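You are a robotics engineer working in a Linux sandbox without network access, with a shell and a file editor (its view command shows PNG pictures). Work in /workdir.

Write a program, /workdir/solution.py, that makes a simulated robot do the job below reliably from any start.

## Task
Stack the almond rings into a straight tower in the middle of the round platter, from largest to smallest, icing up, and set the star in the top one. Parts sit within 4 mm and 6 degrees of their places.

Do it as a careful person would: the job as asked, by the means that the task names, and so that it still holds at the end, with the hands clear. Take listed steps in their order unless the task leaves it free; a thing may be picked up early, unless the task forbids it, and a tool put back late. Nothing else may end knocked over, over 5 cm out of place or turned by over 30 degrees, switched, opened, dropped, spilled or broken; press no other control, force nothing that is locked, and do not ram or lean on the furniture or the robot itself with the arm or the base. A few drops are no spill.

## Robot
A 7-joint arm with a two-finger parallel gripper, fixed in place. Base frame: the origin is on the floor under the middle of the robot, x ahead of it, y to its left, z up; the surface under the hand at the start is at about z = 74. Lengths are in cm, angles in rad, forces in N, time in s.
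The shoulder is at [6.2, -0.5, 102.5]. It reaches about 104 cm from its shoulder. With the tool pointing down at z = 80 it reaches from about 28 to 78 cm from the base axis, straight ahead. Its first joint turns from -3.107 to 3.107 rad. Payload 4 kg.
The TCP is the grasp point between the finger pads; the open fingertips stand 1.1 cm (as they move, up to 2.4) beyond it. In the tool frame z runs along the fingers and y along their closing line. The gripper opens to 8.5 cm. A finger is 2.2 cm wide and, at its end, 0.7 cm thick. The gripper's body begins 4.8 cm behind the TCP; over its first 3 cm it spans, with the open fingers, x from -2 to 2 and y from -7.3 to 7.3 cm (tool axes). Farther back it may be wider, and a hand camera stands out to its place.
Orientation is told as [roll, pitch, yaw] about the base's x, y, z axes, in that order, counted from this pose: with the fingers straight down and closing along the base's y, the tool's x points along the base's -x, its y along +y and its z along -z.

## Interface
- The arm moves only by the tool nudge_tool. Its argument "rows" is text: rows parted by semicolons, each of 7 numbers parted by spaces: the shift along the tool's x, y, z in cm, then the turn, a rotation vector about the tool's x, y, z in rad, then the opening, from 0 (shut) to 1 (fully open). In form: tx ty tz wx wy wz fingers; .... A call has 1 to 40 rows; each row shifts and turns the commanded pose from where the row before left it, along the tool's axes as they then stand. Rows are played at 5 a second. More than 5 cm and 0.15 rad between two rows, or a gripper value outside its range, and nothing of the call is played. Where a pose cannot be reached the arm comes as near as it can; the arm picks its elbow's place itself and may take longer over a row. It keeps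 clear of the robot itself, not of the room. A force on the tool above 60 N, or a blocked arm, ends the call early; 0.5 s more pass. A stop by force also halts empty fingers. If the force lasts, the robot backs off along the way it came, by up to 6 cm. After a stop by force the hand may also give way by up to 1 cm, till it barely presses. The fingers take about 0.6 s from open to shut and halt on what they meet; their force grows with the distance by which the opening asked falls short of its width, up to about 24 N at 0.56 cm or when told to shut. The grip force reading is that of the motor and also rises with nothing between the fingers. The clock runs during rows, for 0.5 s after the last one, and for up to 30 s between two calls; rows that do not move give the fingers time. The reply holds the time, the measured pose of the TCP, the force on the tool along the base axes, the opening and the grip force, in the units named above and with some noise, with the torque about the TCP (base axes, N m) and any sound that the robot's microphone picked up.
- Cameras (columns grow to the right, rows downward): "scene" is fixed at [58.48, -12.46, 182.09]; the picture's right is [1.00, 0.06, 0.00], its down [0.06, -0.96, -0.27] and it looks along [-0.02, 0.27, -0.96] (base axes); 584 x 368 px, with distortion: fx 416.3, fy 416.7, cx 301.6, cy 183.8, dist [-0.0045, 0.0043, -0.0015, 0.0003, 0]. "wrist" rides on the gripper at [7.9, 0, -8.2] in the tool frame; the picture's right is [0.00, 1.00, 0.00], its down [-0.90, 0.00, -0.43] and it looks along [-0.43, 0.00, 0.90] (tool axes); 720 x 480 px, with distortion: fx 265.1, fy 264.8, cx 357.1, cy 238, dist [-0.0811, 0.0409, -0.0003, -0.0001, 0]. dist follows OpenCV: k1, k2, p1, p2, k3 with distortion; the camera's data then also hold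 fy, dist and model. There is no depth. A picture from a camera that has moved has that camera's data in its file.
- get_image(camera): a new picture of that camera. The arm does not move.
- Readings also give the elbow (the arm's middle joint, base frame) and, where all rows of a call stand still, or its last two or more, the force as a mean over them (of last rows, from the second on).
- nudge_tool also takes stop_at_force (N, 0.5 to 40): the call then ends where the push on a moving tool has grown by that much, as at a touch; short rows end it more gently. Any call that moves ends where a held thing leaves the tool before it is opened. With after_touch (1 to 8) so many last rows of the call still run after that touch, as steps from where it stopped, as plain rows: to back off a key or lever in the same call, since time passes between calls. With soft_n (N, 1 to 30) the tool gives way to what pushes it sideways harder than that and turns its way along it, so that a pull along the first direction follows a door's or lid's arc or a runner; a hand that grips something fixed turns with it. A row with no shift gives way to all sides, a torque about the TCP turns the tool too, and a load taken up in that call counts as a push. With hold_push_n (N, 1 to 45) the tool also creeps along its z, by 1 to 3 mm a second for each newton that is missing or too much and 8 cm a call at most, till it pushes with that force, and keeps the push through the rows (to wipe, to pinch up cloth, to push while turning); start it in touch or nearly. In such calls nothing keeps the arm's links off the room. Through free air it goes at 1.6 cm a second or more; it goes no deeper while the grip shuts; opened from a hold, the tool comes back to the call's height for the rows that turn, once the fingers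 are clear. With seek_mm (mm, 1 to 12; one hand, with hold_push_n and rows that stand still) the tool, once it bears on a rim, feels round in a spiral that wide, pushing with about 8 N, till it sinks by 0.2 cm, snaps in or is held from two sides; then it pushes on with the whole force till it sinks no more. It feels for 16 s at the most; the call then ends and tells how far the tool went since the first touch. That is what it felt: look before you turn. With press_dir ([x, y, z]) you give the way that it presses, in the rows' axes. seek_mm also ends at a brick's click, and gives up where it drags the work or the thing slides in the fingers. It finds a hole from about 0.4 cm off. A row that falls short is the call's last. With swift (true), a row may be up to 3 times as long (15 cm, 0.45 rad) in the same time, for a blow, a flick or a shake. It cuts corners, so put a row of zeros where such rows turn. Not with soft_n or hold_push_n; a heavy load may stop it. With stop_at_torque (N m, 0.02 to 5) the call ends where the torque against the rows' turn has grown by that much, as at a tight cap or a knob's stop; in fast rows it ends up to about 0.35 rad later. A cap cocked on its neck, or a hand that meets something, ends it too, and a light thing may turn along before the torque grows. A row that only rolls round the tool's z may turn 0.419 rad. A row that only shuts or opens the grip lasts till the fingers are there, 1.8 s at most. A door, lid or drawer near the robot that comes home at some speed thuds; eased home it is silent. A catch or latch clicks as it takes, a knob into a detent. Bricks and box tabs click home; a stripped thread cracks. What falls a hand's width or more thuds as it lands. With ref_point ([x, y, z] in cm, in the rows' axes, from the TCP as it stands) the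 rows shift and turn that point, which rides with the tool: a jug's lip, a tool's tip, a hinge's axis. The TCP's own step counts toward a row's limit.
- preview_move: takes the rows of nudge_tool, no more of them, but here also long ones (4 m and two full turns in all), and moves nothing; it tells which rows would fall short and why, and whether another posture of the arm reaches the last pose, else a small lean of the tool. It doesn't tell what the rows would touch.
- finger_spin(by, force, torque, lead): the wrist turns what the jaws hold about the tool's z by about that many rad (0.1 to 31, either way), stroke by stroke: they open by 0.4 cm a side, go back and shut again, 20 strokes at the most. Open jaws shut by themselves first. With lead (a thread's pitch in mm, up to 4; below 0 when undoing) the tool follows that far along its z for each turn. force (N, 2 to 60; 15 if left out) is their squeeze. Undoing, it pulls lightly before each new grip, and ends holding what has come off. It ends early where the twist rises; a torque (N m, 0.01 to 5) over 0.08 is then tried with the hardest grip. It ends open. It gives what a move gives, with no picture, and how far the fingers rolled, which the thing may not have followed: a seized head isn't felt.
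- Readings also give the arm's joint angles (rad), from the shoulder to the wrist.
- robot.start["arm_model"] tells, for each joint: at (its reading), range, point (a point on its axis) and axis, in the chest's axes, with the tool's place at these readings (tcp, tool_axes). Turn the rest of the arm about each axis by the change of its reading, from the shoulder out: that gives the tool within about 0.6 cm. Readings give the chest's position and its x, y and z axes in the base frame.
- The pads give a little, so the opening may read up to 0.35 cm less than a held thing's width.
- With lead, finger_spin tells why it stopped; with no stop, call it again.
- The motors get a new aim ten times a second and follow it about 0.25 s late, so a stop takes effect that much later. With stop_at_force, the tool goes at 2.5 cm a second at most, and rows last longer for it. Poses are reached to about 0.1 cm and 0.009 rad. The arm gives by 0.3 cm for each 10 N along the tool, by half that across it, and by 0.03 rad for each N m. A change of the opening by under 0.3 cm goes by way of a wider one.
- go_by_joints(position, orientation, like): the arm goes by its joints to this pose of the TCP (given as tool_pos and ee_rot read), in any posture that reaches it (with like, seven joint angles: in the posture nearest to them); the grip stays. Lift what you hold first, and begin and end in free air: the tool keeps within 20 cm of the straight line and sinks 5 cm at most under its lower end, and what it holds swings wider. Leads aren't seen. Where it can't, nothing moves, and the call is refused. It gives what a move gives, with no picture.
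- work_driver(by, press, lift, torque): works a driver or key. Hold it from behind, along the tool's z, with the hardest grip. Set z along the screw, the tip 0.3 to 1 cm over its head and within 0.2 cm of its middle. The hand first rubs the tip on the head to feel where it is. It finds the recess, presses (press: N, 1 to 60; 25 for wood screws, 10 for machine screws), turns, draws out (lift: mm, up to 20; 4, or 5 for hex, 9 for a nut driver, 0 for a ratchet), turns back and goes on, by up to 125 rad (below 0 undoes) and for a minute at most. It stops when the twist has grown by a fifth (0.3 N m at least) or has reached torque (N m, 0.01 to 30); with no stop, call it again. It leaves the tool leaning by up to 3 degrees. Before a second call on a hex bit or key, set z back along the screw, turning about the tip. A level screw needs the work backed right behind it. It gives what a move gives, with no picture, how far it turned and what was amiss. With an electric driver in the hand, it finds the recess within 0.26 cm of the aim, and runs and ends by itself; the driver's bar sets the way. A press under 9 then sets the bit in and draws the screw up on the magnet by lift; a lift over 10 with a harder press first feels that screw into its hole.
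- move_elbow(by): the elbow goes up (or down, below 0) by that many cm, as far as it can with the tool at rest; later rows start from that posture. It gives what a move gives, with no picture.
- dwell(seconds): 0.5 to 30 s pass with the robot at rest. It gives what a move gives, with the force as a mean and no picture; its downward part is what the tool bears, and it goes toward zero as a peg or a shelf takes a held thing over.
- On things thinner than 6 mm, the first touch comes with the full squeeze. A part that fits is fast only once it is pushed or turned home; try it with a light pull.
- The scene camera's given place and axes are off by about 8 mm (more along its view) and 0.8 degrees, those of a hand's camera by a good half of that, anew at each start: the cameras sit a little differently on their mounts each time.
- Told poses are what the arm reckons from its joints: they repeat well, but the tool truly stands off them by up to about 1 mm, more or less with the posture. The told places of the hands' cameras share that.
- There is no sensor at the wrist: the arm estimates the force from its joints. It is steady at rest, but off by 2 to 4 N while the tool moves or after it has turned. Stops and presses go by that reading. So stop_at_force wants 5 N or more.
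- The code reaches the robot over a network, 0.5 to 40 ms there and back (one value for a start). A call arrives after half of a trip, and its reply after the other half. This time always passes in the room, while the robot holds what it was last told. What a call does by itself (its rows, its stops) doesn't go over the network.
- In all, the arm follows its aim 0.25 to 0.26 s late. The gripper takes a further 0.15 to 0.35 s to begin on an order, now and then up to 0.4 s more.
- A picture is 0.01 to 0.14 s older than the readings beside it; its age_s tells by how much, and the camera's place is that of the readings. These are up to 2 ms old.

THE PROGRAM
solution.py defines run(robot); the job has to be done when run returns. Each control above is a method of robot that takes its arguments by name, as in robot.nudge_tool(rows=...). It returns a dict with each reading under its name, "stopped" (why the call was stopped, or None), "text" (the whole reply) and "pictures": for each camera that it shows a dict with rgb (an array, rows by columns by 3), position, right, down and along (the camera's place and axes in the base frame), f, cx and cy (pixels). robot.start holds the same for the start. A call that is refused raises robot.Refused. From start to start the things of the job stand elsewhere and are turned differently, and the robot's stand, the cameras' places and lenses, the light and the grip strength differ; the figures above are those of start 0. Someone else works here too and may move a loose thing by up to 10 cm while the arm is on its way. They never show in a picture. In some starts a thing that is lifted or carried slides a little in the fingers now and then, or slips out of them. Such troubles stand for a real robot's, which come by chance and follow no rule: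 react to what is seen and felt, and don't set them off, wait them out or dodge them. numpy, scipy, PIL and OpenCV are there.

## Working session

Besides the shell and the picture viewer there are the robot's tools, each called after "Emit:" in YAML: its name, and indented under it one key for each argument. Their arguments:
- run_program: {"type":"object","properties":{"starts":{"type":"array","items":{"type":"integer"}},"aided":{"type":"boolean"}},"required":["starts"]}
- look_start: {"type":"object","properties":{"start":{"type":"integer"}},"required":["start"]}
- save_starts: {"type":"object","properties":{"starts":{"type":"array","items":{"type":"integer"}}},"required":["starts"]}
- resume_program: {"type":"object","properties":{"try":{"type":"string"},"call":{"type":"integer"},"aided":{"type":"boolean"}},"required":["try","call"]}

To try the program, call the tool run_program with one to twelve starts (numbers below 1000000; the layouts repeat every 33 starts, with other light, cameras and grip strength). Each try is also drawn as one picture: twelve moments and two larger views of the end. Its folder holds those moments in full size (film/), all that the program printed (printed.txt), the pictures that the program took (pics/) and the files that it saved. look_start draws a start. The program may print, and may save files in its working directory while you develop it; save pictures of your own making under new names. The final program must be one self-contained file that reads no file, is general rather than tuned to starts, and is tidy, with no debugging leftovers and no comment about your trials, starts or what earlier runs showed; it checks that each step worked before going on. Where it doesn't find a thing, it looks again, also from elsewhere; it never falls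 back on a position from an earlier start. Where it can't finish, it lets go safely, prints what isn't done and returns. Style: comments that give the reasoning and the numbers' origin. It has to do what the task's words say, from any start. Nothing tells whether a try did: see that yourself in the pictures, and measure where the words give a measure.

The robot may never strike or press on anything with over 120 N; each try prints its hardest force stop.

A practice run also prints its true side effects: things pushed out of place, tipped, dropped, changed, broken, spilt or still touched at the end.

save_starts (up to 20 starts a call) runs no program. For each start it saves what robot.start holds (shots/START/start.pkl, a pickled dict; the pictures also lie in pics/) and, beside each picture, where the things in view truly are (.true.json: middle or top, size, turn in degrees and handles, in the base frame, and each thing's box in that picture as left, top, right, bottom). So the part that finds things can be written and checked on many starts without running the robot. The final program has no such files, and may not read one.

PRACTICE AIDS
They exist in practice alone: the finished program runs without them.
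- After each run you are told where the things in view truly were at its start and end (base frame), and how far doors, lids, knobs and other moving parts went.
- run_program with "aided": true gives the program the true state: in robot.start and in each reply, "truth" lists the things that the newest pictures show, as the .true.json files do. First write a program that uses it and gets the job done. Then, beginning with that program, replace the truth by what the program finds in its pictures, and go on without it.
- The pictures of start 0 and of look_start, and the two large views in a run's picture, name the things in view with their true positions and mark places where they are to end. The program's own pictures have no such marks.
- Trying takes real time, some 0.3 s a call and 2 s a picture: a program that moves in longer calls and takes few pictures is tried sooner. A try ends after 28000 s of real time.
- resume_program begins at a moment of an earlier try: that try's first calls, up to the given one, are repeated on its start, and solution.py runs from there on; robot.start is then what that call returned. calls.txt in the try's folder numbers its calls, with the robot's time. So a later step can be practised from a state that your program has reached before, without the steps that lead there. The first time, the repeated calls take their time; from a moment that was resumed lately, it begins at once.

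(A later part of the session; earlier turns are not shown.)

```bash
cd /workdir; ls; ls dev runs; cat dev/p1_vision.py
```

```text
dev
lay.py
mont.py
pics
runs
shots
solution.py
start0
dev:
aided.py
fit1.pkl
fit2.pkl
m0.py
m1.py
m2.py
mt.pkl
p1_vision.py
t1.py
t2.py
t3.py
t4.py
t5.py
t6.py
vis.py

runs:
002_start1
004_start3
005_start3
006_start1
006_start27
006_start32
006_start8
"""Stack the almond rings on the platter, largest first, and set the star in the top one.

Everything is measured with the hand camera, which is first calibrated on the platter. A ring is
found by its orange band, then identified and measured by fitting its icing zigzag: that works on
any background, also in the hand and on the tower, and shows that the icing is up. Each part is
measured just before it is gripped, again in the hand over its place, and once more after letting
go. Lengths are in cm, angles in rad, in the robot's base frame.
"""
import copy
from collections import namedtuple

import cv2
import numpy as np
from scipy.optimize import least_squares
from scipy.spatial.transform import Rotation, Slerp

UP = np.array([0.0, 0.0, 1.0])

# ---- The parts, as measured on them ----

TABLE_Z = 74.0              # from the robot's description; only a first guess, the platter is touched
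BOARD_THICK = 1.0
PLATTER_RADIUS, PLATTER_THICK = 9.0, 1.2
# A ring is named by its outer diameter. Its frame is in its middle, with z on the iced side.
RINGS = [round(14.6 - 0.8 * i, 1) for i in range(13)]
RING_WALL, RING_THICK = 1.5, 1.2
# The icing makes this many waves round each ring. Half a wave runs through these five corners,
# given outward and upward from the middle of the wall.
ICING_WAVES = dict(zip(RINGS, [24, 22, 21, 20, 18, 17, 16, 14, 13, 12, 10, 9, 8]))
ICING_OUT = np.array([-0.40, -0.22, 0.54, 0.80, 0.81])
ICING_UP = np.array([0.61, 0.645, 0.605, 0.24, 0.0])
# The star is a flat plate on a round collar with a peg below. Its frame is under the collar, the
# face that comes to rest on the top ring, with x along the plate and z toward the top point.
STAR = "star"
PEG_RADIUS, PEG_LENGTH = 0.92, 1.2
COLLAR_RADIUS, COLLAR_THICK = 1.84, 0.45
PLATE_MIDDLE, PLATE_OUTER, PLATE_INNER, PLATE_THICK = 2.13, 2.05, 0.98, 0.96
STAR_TOP = PLATE_MIDDLE + PLATE_OUTER


# ---- Geometry ----

def turn(vector):
    return Rotation.from_rotvec(vector).as_matrix()


def turn_between(first, second):
    """The rotation vector, in base axes, that takes the axes `first` to `second`."""
    return Rotation.from_matrix(second @ first.T).as_rotvec()


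def unit(v):
    return v / np.maximum(np.linalg.norm(v, axis=-1, keepdims=True), 1e-9)


def wrap(angle):
    return (angle + np.pi) % (2 * np.pi) - np.pi


def way(angle):
    """Level unit vector(s) with this bearing."""
    return np.stack([np.cos(angle), np.sin(angle), np.zeros_like(angle)], -1)


def circle(count):
    return way(np.linspace(0, 2 * np.pi, count, endpoint=False))


def level_distance(a, b):
    return np.linalg.norm((a - b)[..., :2], axis=-1)


class Pose:
    """A place p and axes R (as columns)."""

    def __init__(self, p=(0, 0, 0), R=None):
        self.p = np.array(p, float)
        self.R = np.eye(3) if R is None else R

    def __mul__(self, other):
        return Pose(self.place(other.p), self.R @ other.R)

    def inverse(self):
        return Pose(-self.R.T @ self.p, self.R.T)

    def place(self, points):
        return points @ self.R.T + self.p

    def moved(self, shift, rotation=(0, 0, 0)):
        return Pose(self.p + shift, turn(rotation) @ self.R)

    def tilt(self):
        return np.arccos(np.clip(self.R[2, 2], -1, 1))

    def righting(self):
        """The shortest turn that makes its z point up."""
        return unit(np.cross(self.R[:, 2], UP)) * self.tilt()


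def body_balls(part):
    """Balls (centres in the part's frame, radius) that cover a part."""
    if part == STAR:
        return np.outer([0.5, PLATE_MIDDLE], UP), PLATE_OUTER
    return circle(48) * (part - RING_WALL) / 2, RING_WALL / 2


# ---- Pictures ----

def blur(image, sigma):
    return cv2.GaussianBlur(image, (0, 0), sigma)


def disc(size):
    return cv2.getStructuringElement(cv2.MORPH_ELLIPSE, (size, size))


def sample(image, uv):
    """Bilinear values at any array of pixel places; 0 outside the picture."""
    flat = np.clip(uv.reshape(-1, 2), -9, 9000).astype(np.float32)
    # remap wants a map that is shaped like a picture.
    padded = np.vstack([flat, np.zeros((256 - len(flat) % 256, 2), np.float32)]).reshape(-1, 256, 2)
    return cv2.remap(image, padded, None, cv2.INTER_LINEAR).ravel()[:len(flat)].reshape(uv.shape[:-1])


class View:
    """A picture with its camera. Colours are kept as ratios, which change little with the light."""

    def __init__(self, picture, mount, on_hand=True):
        self.lens = picture
        axes = np.array([picture["right"], picture["down"], picture["along"]], float).T
        self.told = Pose(picture["position"], Rotation.from_matrix(axes).as_matrix())
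        self.camera = self.told * mount
        self.rgb = red, green, blue = cv2.split(blur(picture["rgb"].astype(np.float32), 0.6))
        self.orange = (red - blue) / (red + blue + 20)      # rings 0.5, wood 0.25, board 0
        self.redness = (red - green) / (red + green + 20)   # platter's rim 0.5, rings 0.17
        self.gold = (green - blue) / (red + blue + 20)      # star 0.45, rings 0.27, wood 0.15
        # Icing is a light line, at most 4 pixels wide, on dough that has little blue in it.
        self.icing = blur(cv2.morphologyEx(blue, cv2.MORPH_TOPHAT, disc(9)), 0.7) / (blur(red, 2) + 30)
        self.soft_icing = blur(np.minimum(self.icing, 0.25), 1.3)
        self.clear = np.ones_like(red)
        if on_hand:
            # The gripper is the black patch that hangs on the picture's lower edge.
            bright = np.maximum(red, blue)
            dark = (bright < 0.4 * np.median(bright[:len(bright) // 2])) & (self.orange < 0.22)
            labels = cv2.connectedComponents(cv2.morphologyEx(dark.astype(np.uint8), cv2.MORPH_OPEN, disc(3)))[1]
            self.clear -= cv2.dilate(np.isin(labels, labels[-1][labels[-1] > 0]).astype(np.float32), disc(11))

    def project(self, points):
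        local = (points - self.camera.p) @ self.camera.R
        depth = np.maximum(local[..., 2], 1e-3)
        x, y = local[..., 0] / depth, local[..., 1] / depth
        k1, k2, p1, p2, k3 = self.lens.get("dist", np.zeros(5))
        r2 = x * x + y * y
        # Far outside the picture the lens polynomial means nothing and could fold back into it.
        capped = np.minimum(r2, 4.0)
        gain = 1 + capped * (k1 + capped * (k2 + capped * k3))
        u = x * gain + 2 * p1 * x * y + p2 * (r2 + 2 * x * x)
        v = y * gain + 2 * p2 * x * y + p1 * (r2 + 2 * y * y)
        f = self.lens["f"]
        return np.stack([f * u + self.lens["cx"], self.lens.get("fy", f) * v + self.lens["cy"]], -1)

    def sees(self, points):
        return sample(self.clear, self.project(points)) > 0.99

    def across(self, points, tangents):
        """Pixels of points on a curve, and the directions square to the curve there."""
        uv = self.project(points)
        return uv, unit(self.project(points + 0.01 * tangents) - uv)[:, ::-1] * [1, -1]

    def pixels_per_cm(self, point):
        return self.lens["f"] / max((point - self.camera.p) @ self.camera.R[:, 2], 1.0)

    def at_height(self, point, z):
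        """The point at height z that lies on the same line of sight."""
        sight = point - self.camera.p
        return point + sight * (z - point[2]) / sight[2]

    def plan(self, z, half, step):
        """A level grid at height z round the place looked at, and its pixels: a view from above."""
        middle = self.at_height(self.camera.p + self.camera.R[:, 2], z)
        ticks = np.arange(-half, half + step / 2, step)
        x, y = np.meshgrid(middle[0] + ticks, middle[1] + ticks)
        grid = np.stack([x, y, np.full_like(x, z)], -1)
        return grid, self.project(grid)

    def without(self, part, pose):
        """This view with the pixels struck out that a known part covers."""
        other = copy.copy(self)
        other.clear = self.clear.copy()
        centres, radius = body_balls(part)
        for centre in pose.place(centres):
            u, v = np.clip(self.project(centre), -9000, 9000)
            # 1.3: the wide lens stretches things that lie off its axis.
            cv2.circle(other.clear, (int(u), int(v)), int(1.3 * radius * self.pixels_per_cm(centre)), 0, -1)
        return other


def band_mean(image, shown, inner, outer, step):
    """For each cell of a plan: the mean over a round band about it, and the share of it in sight."""
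    ticks = np.arange(-int(outer / step) - 1, int(outer / step) + 2) * step
    radius = np.hypot(*np.meshgrid(ticks, ticks))
    band = np.clip(np.minimum(radius - inner, outer - radius) / step + 0.5, 0, 1).astype(np.float32)
    band /= band.sum()
    total, share = (cv2.filter2D(a, -1, band, borderType=cv2.BORDER_CONSTANT) for a in (image * shown, shown))
    return total / np.maximum(share, 0.05), share


def best_cells(score, grid, least, count, apart):
    """Up to `count` (score, point) at the peaks of a plan's score."""
    score, found = score.copy(), []
    while len(found) < count and score.max() > least:
        cell = np.unravel_index(score.argmax(), score.shape)
        found.append((score[cell], grid[cell]))
        score[level_distance(grid, grid[cell]) < apart] = -1
    return found


# ---- Fitting a model to a picture ----

# match: share of the model's line in sight that the picture bears out. seen: share in sight.
Fit = namedtuple("Fit", "pose match seen")
NO_FIT = Fit(None, 0.0, 0.0)
# How firmly a fit keeps to its start (squared pixels per squared cm or rad): x, y, z, two tilts, yaw.
FREE = np.array([2, 2, 2, 50, 50, 50.0])
UPRIGHT = np.array([2, 2, 2, 1e4, 1e4, 50])
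RESTING = np.array([2, 2, 1e4, 1e5, 1e5, 50])


def peaks(profiles, offsets):
    """Place and height of each row's peak, to a fraction of a step; height 0 if it is at an end."""
    best = profiles.argmax(1)
    i = np.clip(best, 1, len(offsets) - 2)
    a, b, c = (profiles[np.arange(len(i)), i + k] for k in (-1, 0, 1))
    fraction = np.clip(0.5 * (a - c) / np.minimum(a - 2 * b + c, -1e-9), -1, 1)
    return offsets[i] + fraction * (offsets[1] - offsets[0]), np.where(best == i, b, 0)


def fall_across(image, uv, normal, offsets, half):
    """How much the image drops outward over 2 * half pixels, at offsets along each normal."""
    line = uv[:, None] + offsets[:, None] * normal[:, None]
    return sample(image, line - half * normal[:, None]) - sample(image, line + half * normal[:, None])


def adjust(view, pose, points, target, normal, found, span, stiffness):
    """Gauss-Newton steps that bring model points onto the lines found; stray ones count little."""
    start = pose
    for _ in range(4):
        world = pose.place(points)
        uv = view.project(world)
        error = np.sum((target - uv) * normal, 1)
        slope = 1e3 * np.stack([np.sum((view.project(world + 1e-3 * e) - uv) * normal, 1) for e in np.eye(3)], 1)
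        jacobian = np.hstack([slope, np.cross(world - pose.p, slope)])
        weighted = jacobian.T * (found / (1 + (3 * error / span) ** 2))
        gone = np.r_[pose.p - start.p, turn_between(start.R, pose.R)]
        step = np.linalg.solve(weighted @ jacobian + np.diag(stiffness), weighted @ error - stiffness * gone)
        pose = pose.moved(step[:3], step[3:])
    return pose, error


def shift_grid(spread):
    """Level shifts, 2 mm apart: from within 1 mm a fit finds its way."""
    ticks = np.arange(-spread, spread + 0.01, 0.2)
    return np.array([[x, y, 0] for x in ticks for y in ticks])


def best_fit(ranked, fit, tries):
    """Refine the best-scored (score, pose) pairs until one is beyond doubt."""
    best = NO_FIT
    for _, pose in sorted(ranked, key=lambda pair: -pair[0])[:tries]:
        best = max(best, fit(pose), key=lambda result: result.match)
        if best.match > 0.88:
            break
    return best


# ---- Rings ----

def icing_line(size):
    """Points along a ring's icing, with the line's direction and the dough's normal at each."""
    k = np.arange(8 * ICING_WAVES[size] + 1)
    corner = np.abs((k + 4) % 8 - 4)
    outward = way(k * 2 * np.pi / k[-1])
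    offset = outward * ICING_OUT[corner, None] + UP * ICING_UP[corner, None]
    line = outward * (size - RING_WALL) / 2 + offset

    def two_per_stroke(a):
        return np.concatenate([0.75 * a[:-1] + 0.25 * a[1:], 0.25 * a[:-1] + 0.75 * a[1:]])

    return two_per_stroke(line), np.tile(unit(np.diff(line, axis=0)), (2, 1)), unit(two_per_stroke(offset))


ICING = {size: icing_line(size) for size in RINGS}
FEWEST_POINTS = 25      # about two waves of icing, or a third of the star's outline


def icing_in_sight(view, size, pose):
    points, tangents, normals = ICING[size]
    world = pose.place(points)
    facing = np.sum(unit(view.camera.p - world) * (normals @ pose.R.T), 1) > 0.3
    shown = facing & view.sees(world)
    return points[shown], tangents[shown], shown.sum() / max(facing.sum(), 1)


def fit_ring(view, size, pose, stiffness=FREE):
    scale = view.pixels_per_cm(pose.p)
    # The strokes lie 6 mm or more apart, so a stroke is sought within 3 mm at the most.
    for reach in (0.3, 0.25, 0.25, 0.18, 0.12, 0.12):
        points, tangents, seen = icing_in_sight(view, size, pose)
        if len(points) < FEWEST_POINTS:
            return NO_FIT
        span = max(reach * scale, 1.6)
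        offsets = np.linspace(-span, span, 17)
        uv, normal = view.across(pose.place(points), tangents @ pose.R.T)
        shift, height = peaks(sample(view.icing, uv[:, None] + offsets[:, None] * normal[:, None]), offsets)
        found = height > max(0.035, 0.35 * np.percentile(height, 75))
        pose, error = adjust(view, pose, points, uv + shift[:, None] * normal, normal, found, span, stiffness)
    return Fit(pose, np.mean(found & (np.abs(error) < max(0.6, 0.03 * scale))), seen)


def match_ring(view, size, guesses, spread, tries=5):
    """The best fit within `spread` of any guessed pose, however the ring is turned about its axis."""
    shifts = shift_grid(spread)
    spins = [Pose(R=turn(UP * k * 2 * np.pi / 8 / ICING_WAVES[size])) for k in range(8)]
    ranked = []
    for guess in guesses:
        points = icing_in_sight(view, size, guess)[0]
        if len(points) < FEWEST_POINTS:
            continue
        points = points[np.linspace(0, len(points) - 1, min(len(points), 90)).astype(int)]
        world = np.array([(guess * spin).place(points) for spin in spins])
        scores = sample(view.soft_icing, view.project(world[:, None] + shifts[:, None])).mean(2)
        for _ in range(2):
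            i, j = np.unravel_index(scores.argmax(), scores.shape)
            ranked.append((scores[i, j], (guess * spins[i]).moved(shifts[j])))
            scores[:, np.linalg.norm(shifts - shifts[j], axis=1) < 0.3] = -1
    return best_fit(ranked, lambda pose: fit_ring(view, size, pose), tries)


def ring_candidates(view, sizes, z):
    """(score, size, middle) of the bands that are more orange than both their sides, best first."""
    step = 0.25
    grid, uv = view.plan(z, 42, step)
    orange, shown = sample(view.orange, uv), sample(view.clear, uv)
    found = []
    for size in sizes:
        radius = (size - RING_WALL) / 2
        wall, share = band_mean(orange, shown, radius - 0.5, radius + 0.5, step)
        inside = band_mean(orange, shown, radius - 1.75, radius - 1.2, step)[0]
        outside = band_mean(orange, shown, radius + 1.2, radius + 1.75, step)[0]
        score = (wall - (inside + outside) / 2) * np.clip(share / 0.6, 0, 1)
        found += [(value, size, point) for value, point in best_cells(score, grid, 0.1, 4, 2.0)]
    return sorted(found, key=lambda item: -item[0])


def askew(view, point, heights, tilts):
    """Guessed poses for a ring that shows at `point` but may lie higher, lower or aslant."""
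    turns = [np.zeros(3)] + [axis * tilt for tilt in tilts for axis in circle(8)]
    return [Pose(view.at_height(point, z), turn(vector)) for z in heights for vector in turns]


def convincing(fit):
    """The right ring matches 0.75 to 1; another size or a chance pattern stays near 0.5."""
    return fit.match > 0.72 and fit.seen > 0.35


def find_rings(view, sizes, z):
    """{size: pose} for those of these rings that lie in the view, flat or nearly, about height z."""
    found = {}
    for _, size, point in ring_candidates(view, sizes, z):
        taken = any(abs(size - other) < 2.5 and level_distance(point, pose.p) < 1.5 for other, pose in found.items())
        if size in found or taken:
            continue
        fit = match_ring(view, size, [Pose(point)], 0.4, 2)
        if not convincing(fit):
            # Hanging over the board's edge, or lying beside the board.
            fit = match_ring(view, size, askew(view, point, [z - BOARD_THICK, z - 0.2], [0.14]), 0.4, 3)
        if convincing(fit):
            found[size] = fit.pose
    return found


# ---- The platter ----

RIM = circle(180)


def platter_outline(eye, top):
    """The platter's outline from this eye: the upper edge on the far side, the foot on the near."""
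    # Its edges are rounded by 1.6 mm, and its lowest 2 mm are lost in its own shadow.
    rounding, height = 0.16, PLATTER_THICK - 0.2
    middle = top - UP * height / 2 + RIM * (PLATTER_RADIUS - 0.03 - rounding)
    sight = eye - middle
    normal = unit(RIM * sight[:, 2:] - UP * np.sum(sight * RIM, 1)[:, None])
    return middle + UP * np.clip(20 * normal[:, 2:], -1, 1) * (height / 2 - rounding) + normal * rounding


def platter_edges(view, top, reach):
    """Where the red rim ends, within `reach` of the outline: pixels, outward directions, found."""
    points = platter_outline(view.camera.p, top)
    uv, normal = view.across(points, np.cross(UP, RIM))
    normal *= np.sign(np.sum((uv - view.project(top)) * normal, 1))[:, None]
    span = max(reach * view.pixels_per_cm(top), 2.0)
    offsets = np.arange(-span, span, 0.25)
    line = uv[:, None] + offsets[:, None] * normal[:, None]
    # The edge is placed by a colour difference: a ratio would push it toward the darker side.
    fall = fall_across(view.rgb[0] - view.rgb[1], uv, normal, offsets, 0.75)
    inside, outside = (sample(view.redness, line + k * normal[:, None]) for k in (-1.5, 3))
    board_beyond = sample(view.orange, line + 3 * normal[:, None]) < 0.3
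    shift, height = peaks(fall * ((inside > 0.25) & (outside < 0.5 * inside) & board_beyond), offsets)
    return uv + shift[:, None] * normal, normal, (height > 4) & view.sees(points)


def rim_misfit(view, top, edges):
    pixels, normal, found = edges
    return np.sum((view.project(platter_outline(view.camera.p, top)) - pixels) * normal, 1)[found]


def fit_platter(view, top, reaches=(0.6, 0.2), free=2):
    """The middle of the platter's top (free=3: its height too), or None under a fifth of the rim."""
    for reach in reaches:
        edges = platter_edges(view, top, reach)
        if edges[2].mean() < 0.2:
            return None
        result = least_squares(lambda x, t=top, e=edges: rim_misfit(view, t + x @ np.eye(3)[:free], e),
                               np.zeros(free), loss="cauchy", f_scale=1 + 3 * reach)
        top = top + result.x @ np.eye(3)[:free]
    return top if np.sum(np.abs(result.fun) < 1.0) > 0.2 * len(RIM) else None


def spot_platter(view, z):
    """(score, rough middle) of the best red circle of the platter's size; the score is 0.1 or more on it."""
    step = 0.4
    grid, uv = view.plan(z, 70, step)
    shown = sample(view.clear, uv)
    # Red, but neither orange nor brown: in those the green lies well above the blue.
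    red = np.clip(sample(view.redness - 1.5 * np.maximum(view.gold, 0), uv), 0, 0.4)
    rim, share = band_mean(red, shown, PLATTER_RADIUS - 0.7, PLATTER_RADIUS + 0.4, step)
    inside = band_mean(red, shown, PLATTER_RADIUS - 3, PLATTER_RADIUS - 1.5, step)[0]
    outside = band_mean(red, shown, PLATTER_RADIUS + 1.5, PLATTER_RADIUS + 3, step)[0]
    return best_cells((rim - inside - outside) * np.clip(share / 0.7, 0, 1), grid, -np.inf, 1, 1)[0]


def calibrate(views, top):
    """The camera's offset from its told pose and the platter's middle, from views at several turns.

    The height of the platter's top is given. Also returns the worst view's median misfit (pixels).
    """
    def apply(x):
        mount = Pose(x[:3], turn(x[3:6]))
        for view in views:
            view.camera = view.told * mount
        return mount, top + np.r_[x[6:], 0]

    def misfits(x, edges):
        middle = apply(x)[1]
        return [rim_misfit(view, middle, found) for view, found in zip(views, edges)]

    # The told pose is good to some 5 mm and half a degree.
    doubt = np.array([0.5, 0.5, 0.5, 0.008, 0.008, 0.008])
    x = np.zeros(8)
    for reach in (1.5, 0.6, 0.2):
        middle = apply(x)[1]
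        edges = [platter_edges(view, middle, reach) for view in views]
        x = least_squares(lambda y, e=edges: np.concatenate(misfits(y, e) + [y[:6] / doubt]), x,
                          loss="soft_l1", x_scale=np.r_[doubt, 1, 1]).x
    worst = max(np.median(np.abs(m)) if len(m) > len(RIM) / 4 else np.inf for m in misfits(x, edges))
    return (*apply(x), worst)


def board_bearing(view, z, rough):
    """The bearing square to the board's long edges, which are the longest straight lines about."""
    grid, uv = view.plan(z, 35, 0.2)
    rise = np.gradient(blur(sample(view.orange, uv), 1.5))
    shown = cv2.erode(sample(view.clear, uv), disc(15)) > 0.99
    strong = shown & (np.hypot(*rise) > 0.015)
    points, slope = grid[strong], np.arctan2(rise[0], rise[1])[strong]

    def longest_line(bearing):
        along = points[np.abs(np.sin(slope - bearing)) < 0.2] @ way(bearing)
        return np.bincount(((along - along.min()) / 0.5).astype(int)).max() if len(along) else 0

    return max(rough + np.arange(-0.75, 0.75, 0.01), key=longest_line)


# ---- The star ----

def star_pieces():
    """Corners of the star's convex pieces: peg, collar and five points."""
    def drum(radius, low, high):
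        return np.vstack([circle(36) * radius + UP * z for z in (low, high)])

    def point(k):
        corners = [(0, 0), (PLATE_INNER, k - 0.5), (PLATE_OUTER, k), (PLATE_INNER, k + 0.5)]
        return np.array([[r * np.sin(0.4 * np.pi * a), side * PLATE_THICK / 2, PLATE_MIDDLE + r * np.cos(0.4 * np.pi * a)]
                         for r, a in corners for side in (-1, 1)])

    return [drum(PEG_RADIUS, -PEG_LENGTH, 0), drum(COLLAR_RADIUS, 0, COLLAR_THICK)] + [point(k) for k in range(5)]


STAR_PIECES = star_pieces()


def star_outline(view, pose):
    """Points in sight on the star's outline (its own frame), their outward directions, their share."""
    points, normals, hulls = [], [], []
    for piece in STAR_PIECES:
        uv = view.project(pose.place(piece))
        order = cv2.convexHull(uv.astype(np.float32), returnPoints=False).ravel()
        sides = np.roll(uv[order], -1, 0) - uv[order]
        outward = unit(sides[:, ::-1] * [1, -1])
        hulls.append((outward, np.sum(outward * uv[order], 1)))
        for a, b, length, normal in zip(order, np.roll(order, -1), np.linalg.norm(sides, axis=1), outward):
            count = int(np.clip(length / 2.5, 1, 12))
            points += [piece[a] + (piece[b] - piece[a]) * (k + 0.5) / count for k in range(count)]
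            normals += [normal] * count
    points, normals = np.array(points), np.array(normals)
    beyond = view.project(pose.place(points)) + 1.5 * normals
    outer = np.all([(beyond @ outward.T - limit).max(1) > 0 for outward, limit in hulls], 0)
    shown = outer & view.sees(pose.place(points))
    return points[shown], normals[shown], shown.sum() / max(outer.sum(), 1)


def fit_star(view, pose, stiffness):
    scale = view.pixels_per_cm(pose.p)
    for reach in (0.4, 0.3, 0.2, 0.12):
        points, normal, seen = star_outline(view, pose)
        if len(points) < FEWEST_POINTS / 2:
            return NO_FIT
        span = max(reach * scale, 2.0)
        offsets = np.linspace(-span, span, 25)
        uv = view.project(pose.place(points))
        # The sharpest change of colour among those where the gold ends.
        contrast = np.sqrt(sum(fall_across(channel, uv, normal, offsets, 0.75) ** 2 for channel in view.rgb))
        shift, height = peaks(contrast * np.clip(fall_across(view.gold, uv, normal, offsets, 2) / 0.1, 0, 1), offsets)
        edge = uv + shift[:, None] * normal
        found = (height > 5) & (sample(view.gold, edge - 2 * normal) > 0.27)
        pose, error = adjust(view, pose, points, edge, normal, found, span, stiffness)
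    return Fit(pose, np.mean(found & (np.abs(error) < max(0.8, 0.06 * scale))), seen)


def match_star(view, guesses, spread, stiffness, tries=3):
    shifts = shift_grid(spread)
    ranked = []
    for guess in guesses:
        points, normal, _ = star_outline(view, guess)
        if len(points) >= FEWEST_POINTS / 2:
            uv = view.project(guess.place(points) + shifts[:, None])
            scores = (sample(view.gold, uv - 2.5 * normal) - sample(view.gold, uv + 2.5 * normal)).mean(1)
            ranked.append((scores.max(), guess.moved(shifts[scores.argmax()])))
    return best_fit(ranked, lambda pose: fit_star(view, pose, stiffness), tries)


def find_star(view, board_z):
    """The fit of the star where it stands on the board or on the table beside it."""
    step = 0.25
    grid, uv = view.plan(board_z + PEG_LENGTH + 0.5, 42, step)
    gold, shown = sample(view.gold, uv), sample(view.clear, uv)
    core, share = band_mean(gold, shown, -1, 1.4, step)
    score = (core - band_mean(gold, shown, 3.0, 4.5, step)[0] / 2) * (share > 0.7)
    best = NO_FIT
    for _, point in best_cells(score, grid, 0.25, 2, 4.0):
        guesses = [Pose(view.at_height(point, floor + PEG_LENGTH + 0.5) - UP * 0.5, turn(UP * yaw))
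                   for floor in (board_z, board_z - BOARD_THICK) for yaw in np.arange(12) * np.pi / 12]
        best = max(best, match_star(view, guesses, 1.2, RESTING, 6), key=lambda fit: fit.match)
    return best
```

```bash
cd /workdir; cat dev/aided.py; cat dev/t6.py; cat lay.py mont.py
```

```text
import numpy as np, time, pickle
from scipy.spatial.transform import Rotation as Rot
UP=np.array([0,0,1.]); DOWN_AXES=np.diag([-1.,1,-1])
def wrap(a): return (a+np.pi)%(2*np.pi)-np.pi
def axes(h,lean=0.):
    x=np.array([np.cos(h),np.sin(h),0]); z=-UP*np.cos(lean)+x*np.sin(lean); x=x*np.cos(lean)+UP*np.sin(lean)
    return np.stack([x,np.cross(z,x),z],1)
def tip(w): return 1.1+np.sqrt(5.7**2-(w/2-0.6)**2)-4.39
SH=np.array([6.,0,102.5])
def az(p): return np.arctan2(p[1]-SH[1],p[0]-SH[0])
def span(p,R): return np.linalg.norm(p-31*R[:,2]-SH)
class Arm:
    def __init__(s,robot): s.rb=robot; s.g=8.5; s.read(robot.start); s.p,s.R=s.mp,s.mR
    def read(s,r):
        s.r=r; s.mp=np.array(r['tool_pos'],float); s.mR=Rot.from_euler('xyz',r['ee_rot']).as_matrix()@DOWN_AXES
    def play(s,poses,tag='',**kw):
        for k in range(0,len(poses),40):
            rows=[]
            for p,R in poses[k:k+40]:
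                rows.append(' '.join('%.5f'%v for v in [*(s.R.T@(p-s.p)),*Rot.from_matrix(s.R.T@R).as_rotvec(),s.g/8.5])); s.p,s.R=p,R
            s.read(s.rb.nudge_tool(rows=';'.join(rows),**kw))
            print(' ',tag,len(rows),'t',s.r['time'],'z',s.mp[2],'err',(s.mp-s.p).round(2),s.r['stopped'] or '',s.r['contact_force'],s.r['gripper_width'],np.round(s.r['joint angles'],2))
            if s.r['stopped']: s.p,s.R=s.mp,s.mR; return False
        return True
    def line(s,p,step=4.,**kw):
        n=int(max(1,np.ceil(np.linalg.norm(p-s.p)/step)))
        return s.play([(s.p+(p-s.p)*(i+1)/n,s.R) for i in range(n)],**kw)
    def travel(s,p,R,zsafe,**kw):
        h0=np.arctan2(s.R[0,1],-s.R[1,1]); h1=np.arctan2(R[0,1],-R[1,1])
        d=wrap(h1-az(p))-wrap(h0-az(s.p)-0.0)+wrap(az(p)-az(s.p))
        rest=Rot.from_matrix(s.R.T@Rot.from_euler('z',-d).as_matrix()@R).as_rotvec()
        poses=[]; p0=s.p; a=p0.copy(); b=p.copy(); a[2]=b[2]=max(zsafe,min(p0[2],p[2])); a[2]=max(a[2],p0[2]); b[2]=max(b[2],p[2])
        n=int(np.ceil((a[2]-p0[2])/4)); poses+=[(p0+(a-p0)*(i+1)/n,s.R) for i in range(n)]
        n=int(max(1,np.ceil(np.linalg.norm(b-a)/4.),np.ceil((abs(d)+np.linalg.norm(rest))/0.14)))
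        poses+=[(a+(b-a)*t,Rot.from_euler('z',d*t).as_matrix()@s.R@Rot.from_rotvec(rest*t).as_matrix()) for t in np.arange(1,n+1)/n]
        n=int(np.ceil((b[2]-p[2])/4)); poses+=[(b+(p-b)*(i+1)/n,R) for i in range(n)]
        return s.play(poses,**kw)
    def grip(s,w): s.g=w; s.play([(s.p,s.R)],tag='grip')
def run(robot):
    a=Arm(robot); log=[]; T={}
    def upd(r):
        for t in r['truth']: T[t['size'][0]]=t
    def pic(tag,d=None):
        r=robot.get_image(camera='wrist'); upd(r)
        log.append(dict(tag=tag,d=d,p=a.mp,R=a.mR,w=a.r['gripper_width'],truth=r['truth'],pic=r['pictures']['wrist']))
        if d: print(tag,d,T[d]['centre'],T[d]['tilt'],T[d]['yaw'])
    upd(robot.start); C=lambda d: np.array(T[d]['centre'],float)
    pl=C(18.); u=np.array([np.cos(az(pl)),np.sin(az(pl)),0])
    for dh,off,z,lean in ((1.2,-8,26,0),(0,-10,30,.3),(-1.2,-8,22,0)):
        a.travel(pl+u*off+UP*z,axes(az(pl)+dh,lean),100,tag='survey'); pic('survey')
    top=76.2
    for d in [round(14.6-.8*i,1) for i in range(13)]+[3.8]:
      for attempt in range(3):
        star=d==3.8; w=1.0 if star else 1.5 if d>8 else d; wo=3.5 if star else 3.0 if d>8 else min(8.5,d+1.4)
        def plan():
            c=C(d); best=None
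            hs=[np.radians(T[d]['yaw'])+k*np.pi for k in (0,1)] if star else az(c)+np.arange(-1.6,1.61,.2)
            for h in hs:
              for lean in np.arange(-.3,.6,.05):
                for side in ((1,-1) if d>8 else (0,)):
                    R=axes(h,lean); x0=axes(h)[:,0]
                    if star: p=c-UP*0.1-R[:,2]*tip(w)
                    else:
                        rise=1.1*abs(np.sin(lean)); tipc=c+UP*(-.6+.2+rise)+side*R[:,1]*(d/2-.75)
                        cover=min(2.2,0.45/max(1e-3,np.tan(abs(lean))))
                        p=tipc+x0*np.sign(lean)*(1.1-cover/2)-R[:,2]*tip(w)
                    if not 26<span(p,R)<71 or span(p+UP*5,R)>71.5: continue
                    cost=abs(lean)*5+abs(wrap(h-az(c)))*.3+.01*np.linalg.norm(p-pl)
                    if best is None or cost<best[0]: best=(cost,p,R,h,lean,side)
            return best[1:]
        p,R,h,lean,side=plan(); print('=====',d,'h',round(wrap(h-az(p)),2),'lean',round(lean,2),side,'span',span(p,R).round(1))
        zs=max(top,80.3)+2+2.4
        a.g=wo; a.travel(p+UP*(6 if star else 4),R,zs,tag='to'); c0=C(d); pic('pre',d)
        if np.linalg.norm(C(d)-c0)>.3: print('MOVED'); continue
        a.line(p+UP*1.5); a.line(p,step=.5,stop_at_force=10,tag='down'); a.grip(0); pic('shut',d)
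        a.line(p+UP*4,step=2,tag='lift'); pic('lift',d)
        if a.r['gripper_width']<.5 or C(d)[2]<c0[2]+2: print('MISSED'); continue
        pl=C(18.); goal=np.r_[pl[:2],top+(2.65-1.2 if star else .6)]
        h2=az(pl)+(np.pi/2*np.sign(wrap(h-az(p))) if star else np.clip(wrap(h-az(p)),-.5,.5)); R2=axes(h2,lean)
        inh=a.mR.T@(C(d)-a.mp); print('in hand',inh.round(2))
        a.travel(goal-R2@inh+UP*3,R2,zs,tag='carry'); pic('over',d)
        if a.r['gripper_width']<.5: print('LOST'); continue
        inh=a.mR.T@(C(d)-a.mp); print('in hand',inh.round(2)); pl=C(18.); goal[:2]=pl[:2]
        a.line(goal-a.mR@inh+UP*.05,step=.5,stop_at_force=10,tag='set'); pic('set',d)
        a.grip(wo-.4 if d>8 else wo); a.line(a.p+UP*7,step=2.5); pic('after',d); print('error',(C(d)-goal).round(2))
        top+=1.2; break
    print([(d,t['centre'],t['tilt']) for d,t in T.items()])
    pickle.dump(log,open('log.pkl','wb'))
import sys,pickle,time,json; sys.path.insert(0,'dev'); sys.path.insert(0,'.')
from p1_vision import *
from lay import truth
o=[]
for s in range(33):
    st=pickle.load(open(f'shots/{s}/start.pkl','rb')); T=truth(s); pl=np.array(T[('cake platter',18.)]['centre']); r=[]
    for c in ('scene','wrist'):
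        sc,p=spot_platter(View(st['pictures'][c],Pose(),c=='wrist'),76.2); r+=['%.2f/%.1f'%(sc,level_distance(p,pl))]
    o.append(' '.join(r))
print(' | '.join(o))
MT=pickle.load(open('dev/mt.pkl','rb'))
for s in (1,27,32,8):
    L=pickle.load(open(f'runs/006_start{s}/log.pkl','rb')); m=Pose(MT[s][:3],turn(MT[s][3:])); bad=0;n=0;t0=time.time(); so=[]; miss=[]
    for e in L:
        if e['tag'] not in ('survey','pre'): continue
        T={t['size'][0]:t for t in e['truth']}; v=View(e['pic'],m)
        sizes=[d for d in RINGS if e['d'] is None or d<=e['d']]
        F=find_rings(v,sizes,75.6); n+=1
        for d,p in F.items():
            if d not in T or np.linalg.norm(p.p-T[d]['centre'])>.7: print('WRONG',e['tag'],e['d'],d,p.p.round(1),T.get(d,{}).get('centre'))
        if e['tag']=='survey': print(s,len(F),[d for d in RINGS if d not in F],'bearing',round(np.degrees(board_bearing(v,75.,np.arctan2(T[18.]['centre'][1],T[18.]['centre'][0]-6)))-90-T[18.]['yaw'],1))
        elif e['d']>4 and e['d'] not in F: miss.append(e['d'])
        f=find_star(v,75.)
        if f.pose is not None: so.append('%.2f/%.1f'%(f.match,level_distance(f.pose.p,np.array(T[3.8]['centre'])) if 3.8 in T else 99))
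    print('  missed',miss,'t',round((time.time()-t0)/n,2),' '.join(so))
import json,pickle,numpy as np,cv2
def truth(s):
    d={}
    for c in ['scene','wrist']:
        for t in json.load(open(f'shots/{s}/pics/000_{c}.true.json'))['things']:
            d[(t['name'],t['size'][0])]=t
    return d
if __name__=='__main__':
  for s in range(33):
    d=truth(s)
    p=d[('cake platter',18.0)]
    a=np.radians(p['yaw']);R=np.array([[np.cos(a),np.sin(a)],[-np.sin(a),np.cos(a)]])
    out=[]
    for k,t in d.items():
        if k[0]=='almond ring' and k[1]>8 or k[0]=='star topper':
            l=R@(np.array(t['centre'][:2])-p['centre'][:2])
            out.append(f"{k[1]}:({l[0]:.0f},{l[1]:.0f}){'T%d'%t['tilt'] if t['tilt'] else ''}{'z%.1f'%t['centre'][2] if t['centre'][2] not in (75.6,77.6) else ''}")
    print(s,len(d),p['centre'],p['yaw'],'rmax %.0f rmin %.0f'%(max(np.hypot(*t['centre'][:2]) for t in d.values()),min(np.hypot(*t['centre'][:2]) for t in d.values())),' '.join(out))
  for c,name in (('scene','m_scene'),('wrist','m_wrist')):
    for part in range(3):
        ims=[cv2.resize(cv2.imread(f'shots/{s}/pics/000_{c}.png'),(584,368 if c=='scene' else 389)) for s in range(part*12,min(33,part*12+12))]
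        while len(ims)<12: ims.append(ims[0]*0)
        cv2.imwrite(f'pics/{name}{part}.png',np.vstack([np.hstack(ims[i*3:i*3+3]) for i in range(4)]))
import cv2,glob,sys,numpy as np
def mont(ims,out,cols=2,s=1):
    ims=[cv2.resize(i,None,fx=s,fy=s,interpolation=cv2.INTER_AREA if s<1 else cv2.INTER_CUBIC) for i in ims]
    while len(ims)%cols: ims.append(ims[0]*0)
    cv2.imwrite(out,np.vstack([np.hstack(ims[i:i+cols]) for i in range(0,len(ims),cols)]))
if __name__=='__main__':
    f=sorted(glob.glob(sys.argv[1]+'/pics/*wrist.png'))
    idx=eval(sys.argv[2]); f=[f[i] for i in idx]; print([x.split('/')[-1] for x in f])
    mont([cv2.imread(x) for x in f],'pics/a.png',int(sys.argv[3]) if len(sys.argv)>3 else 2,float(sys.argv[4]) if len(sys.argv)>4 else 1)
```

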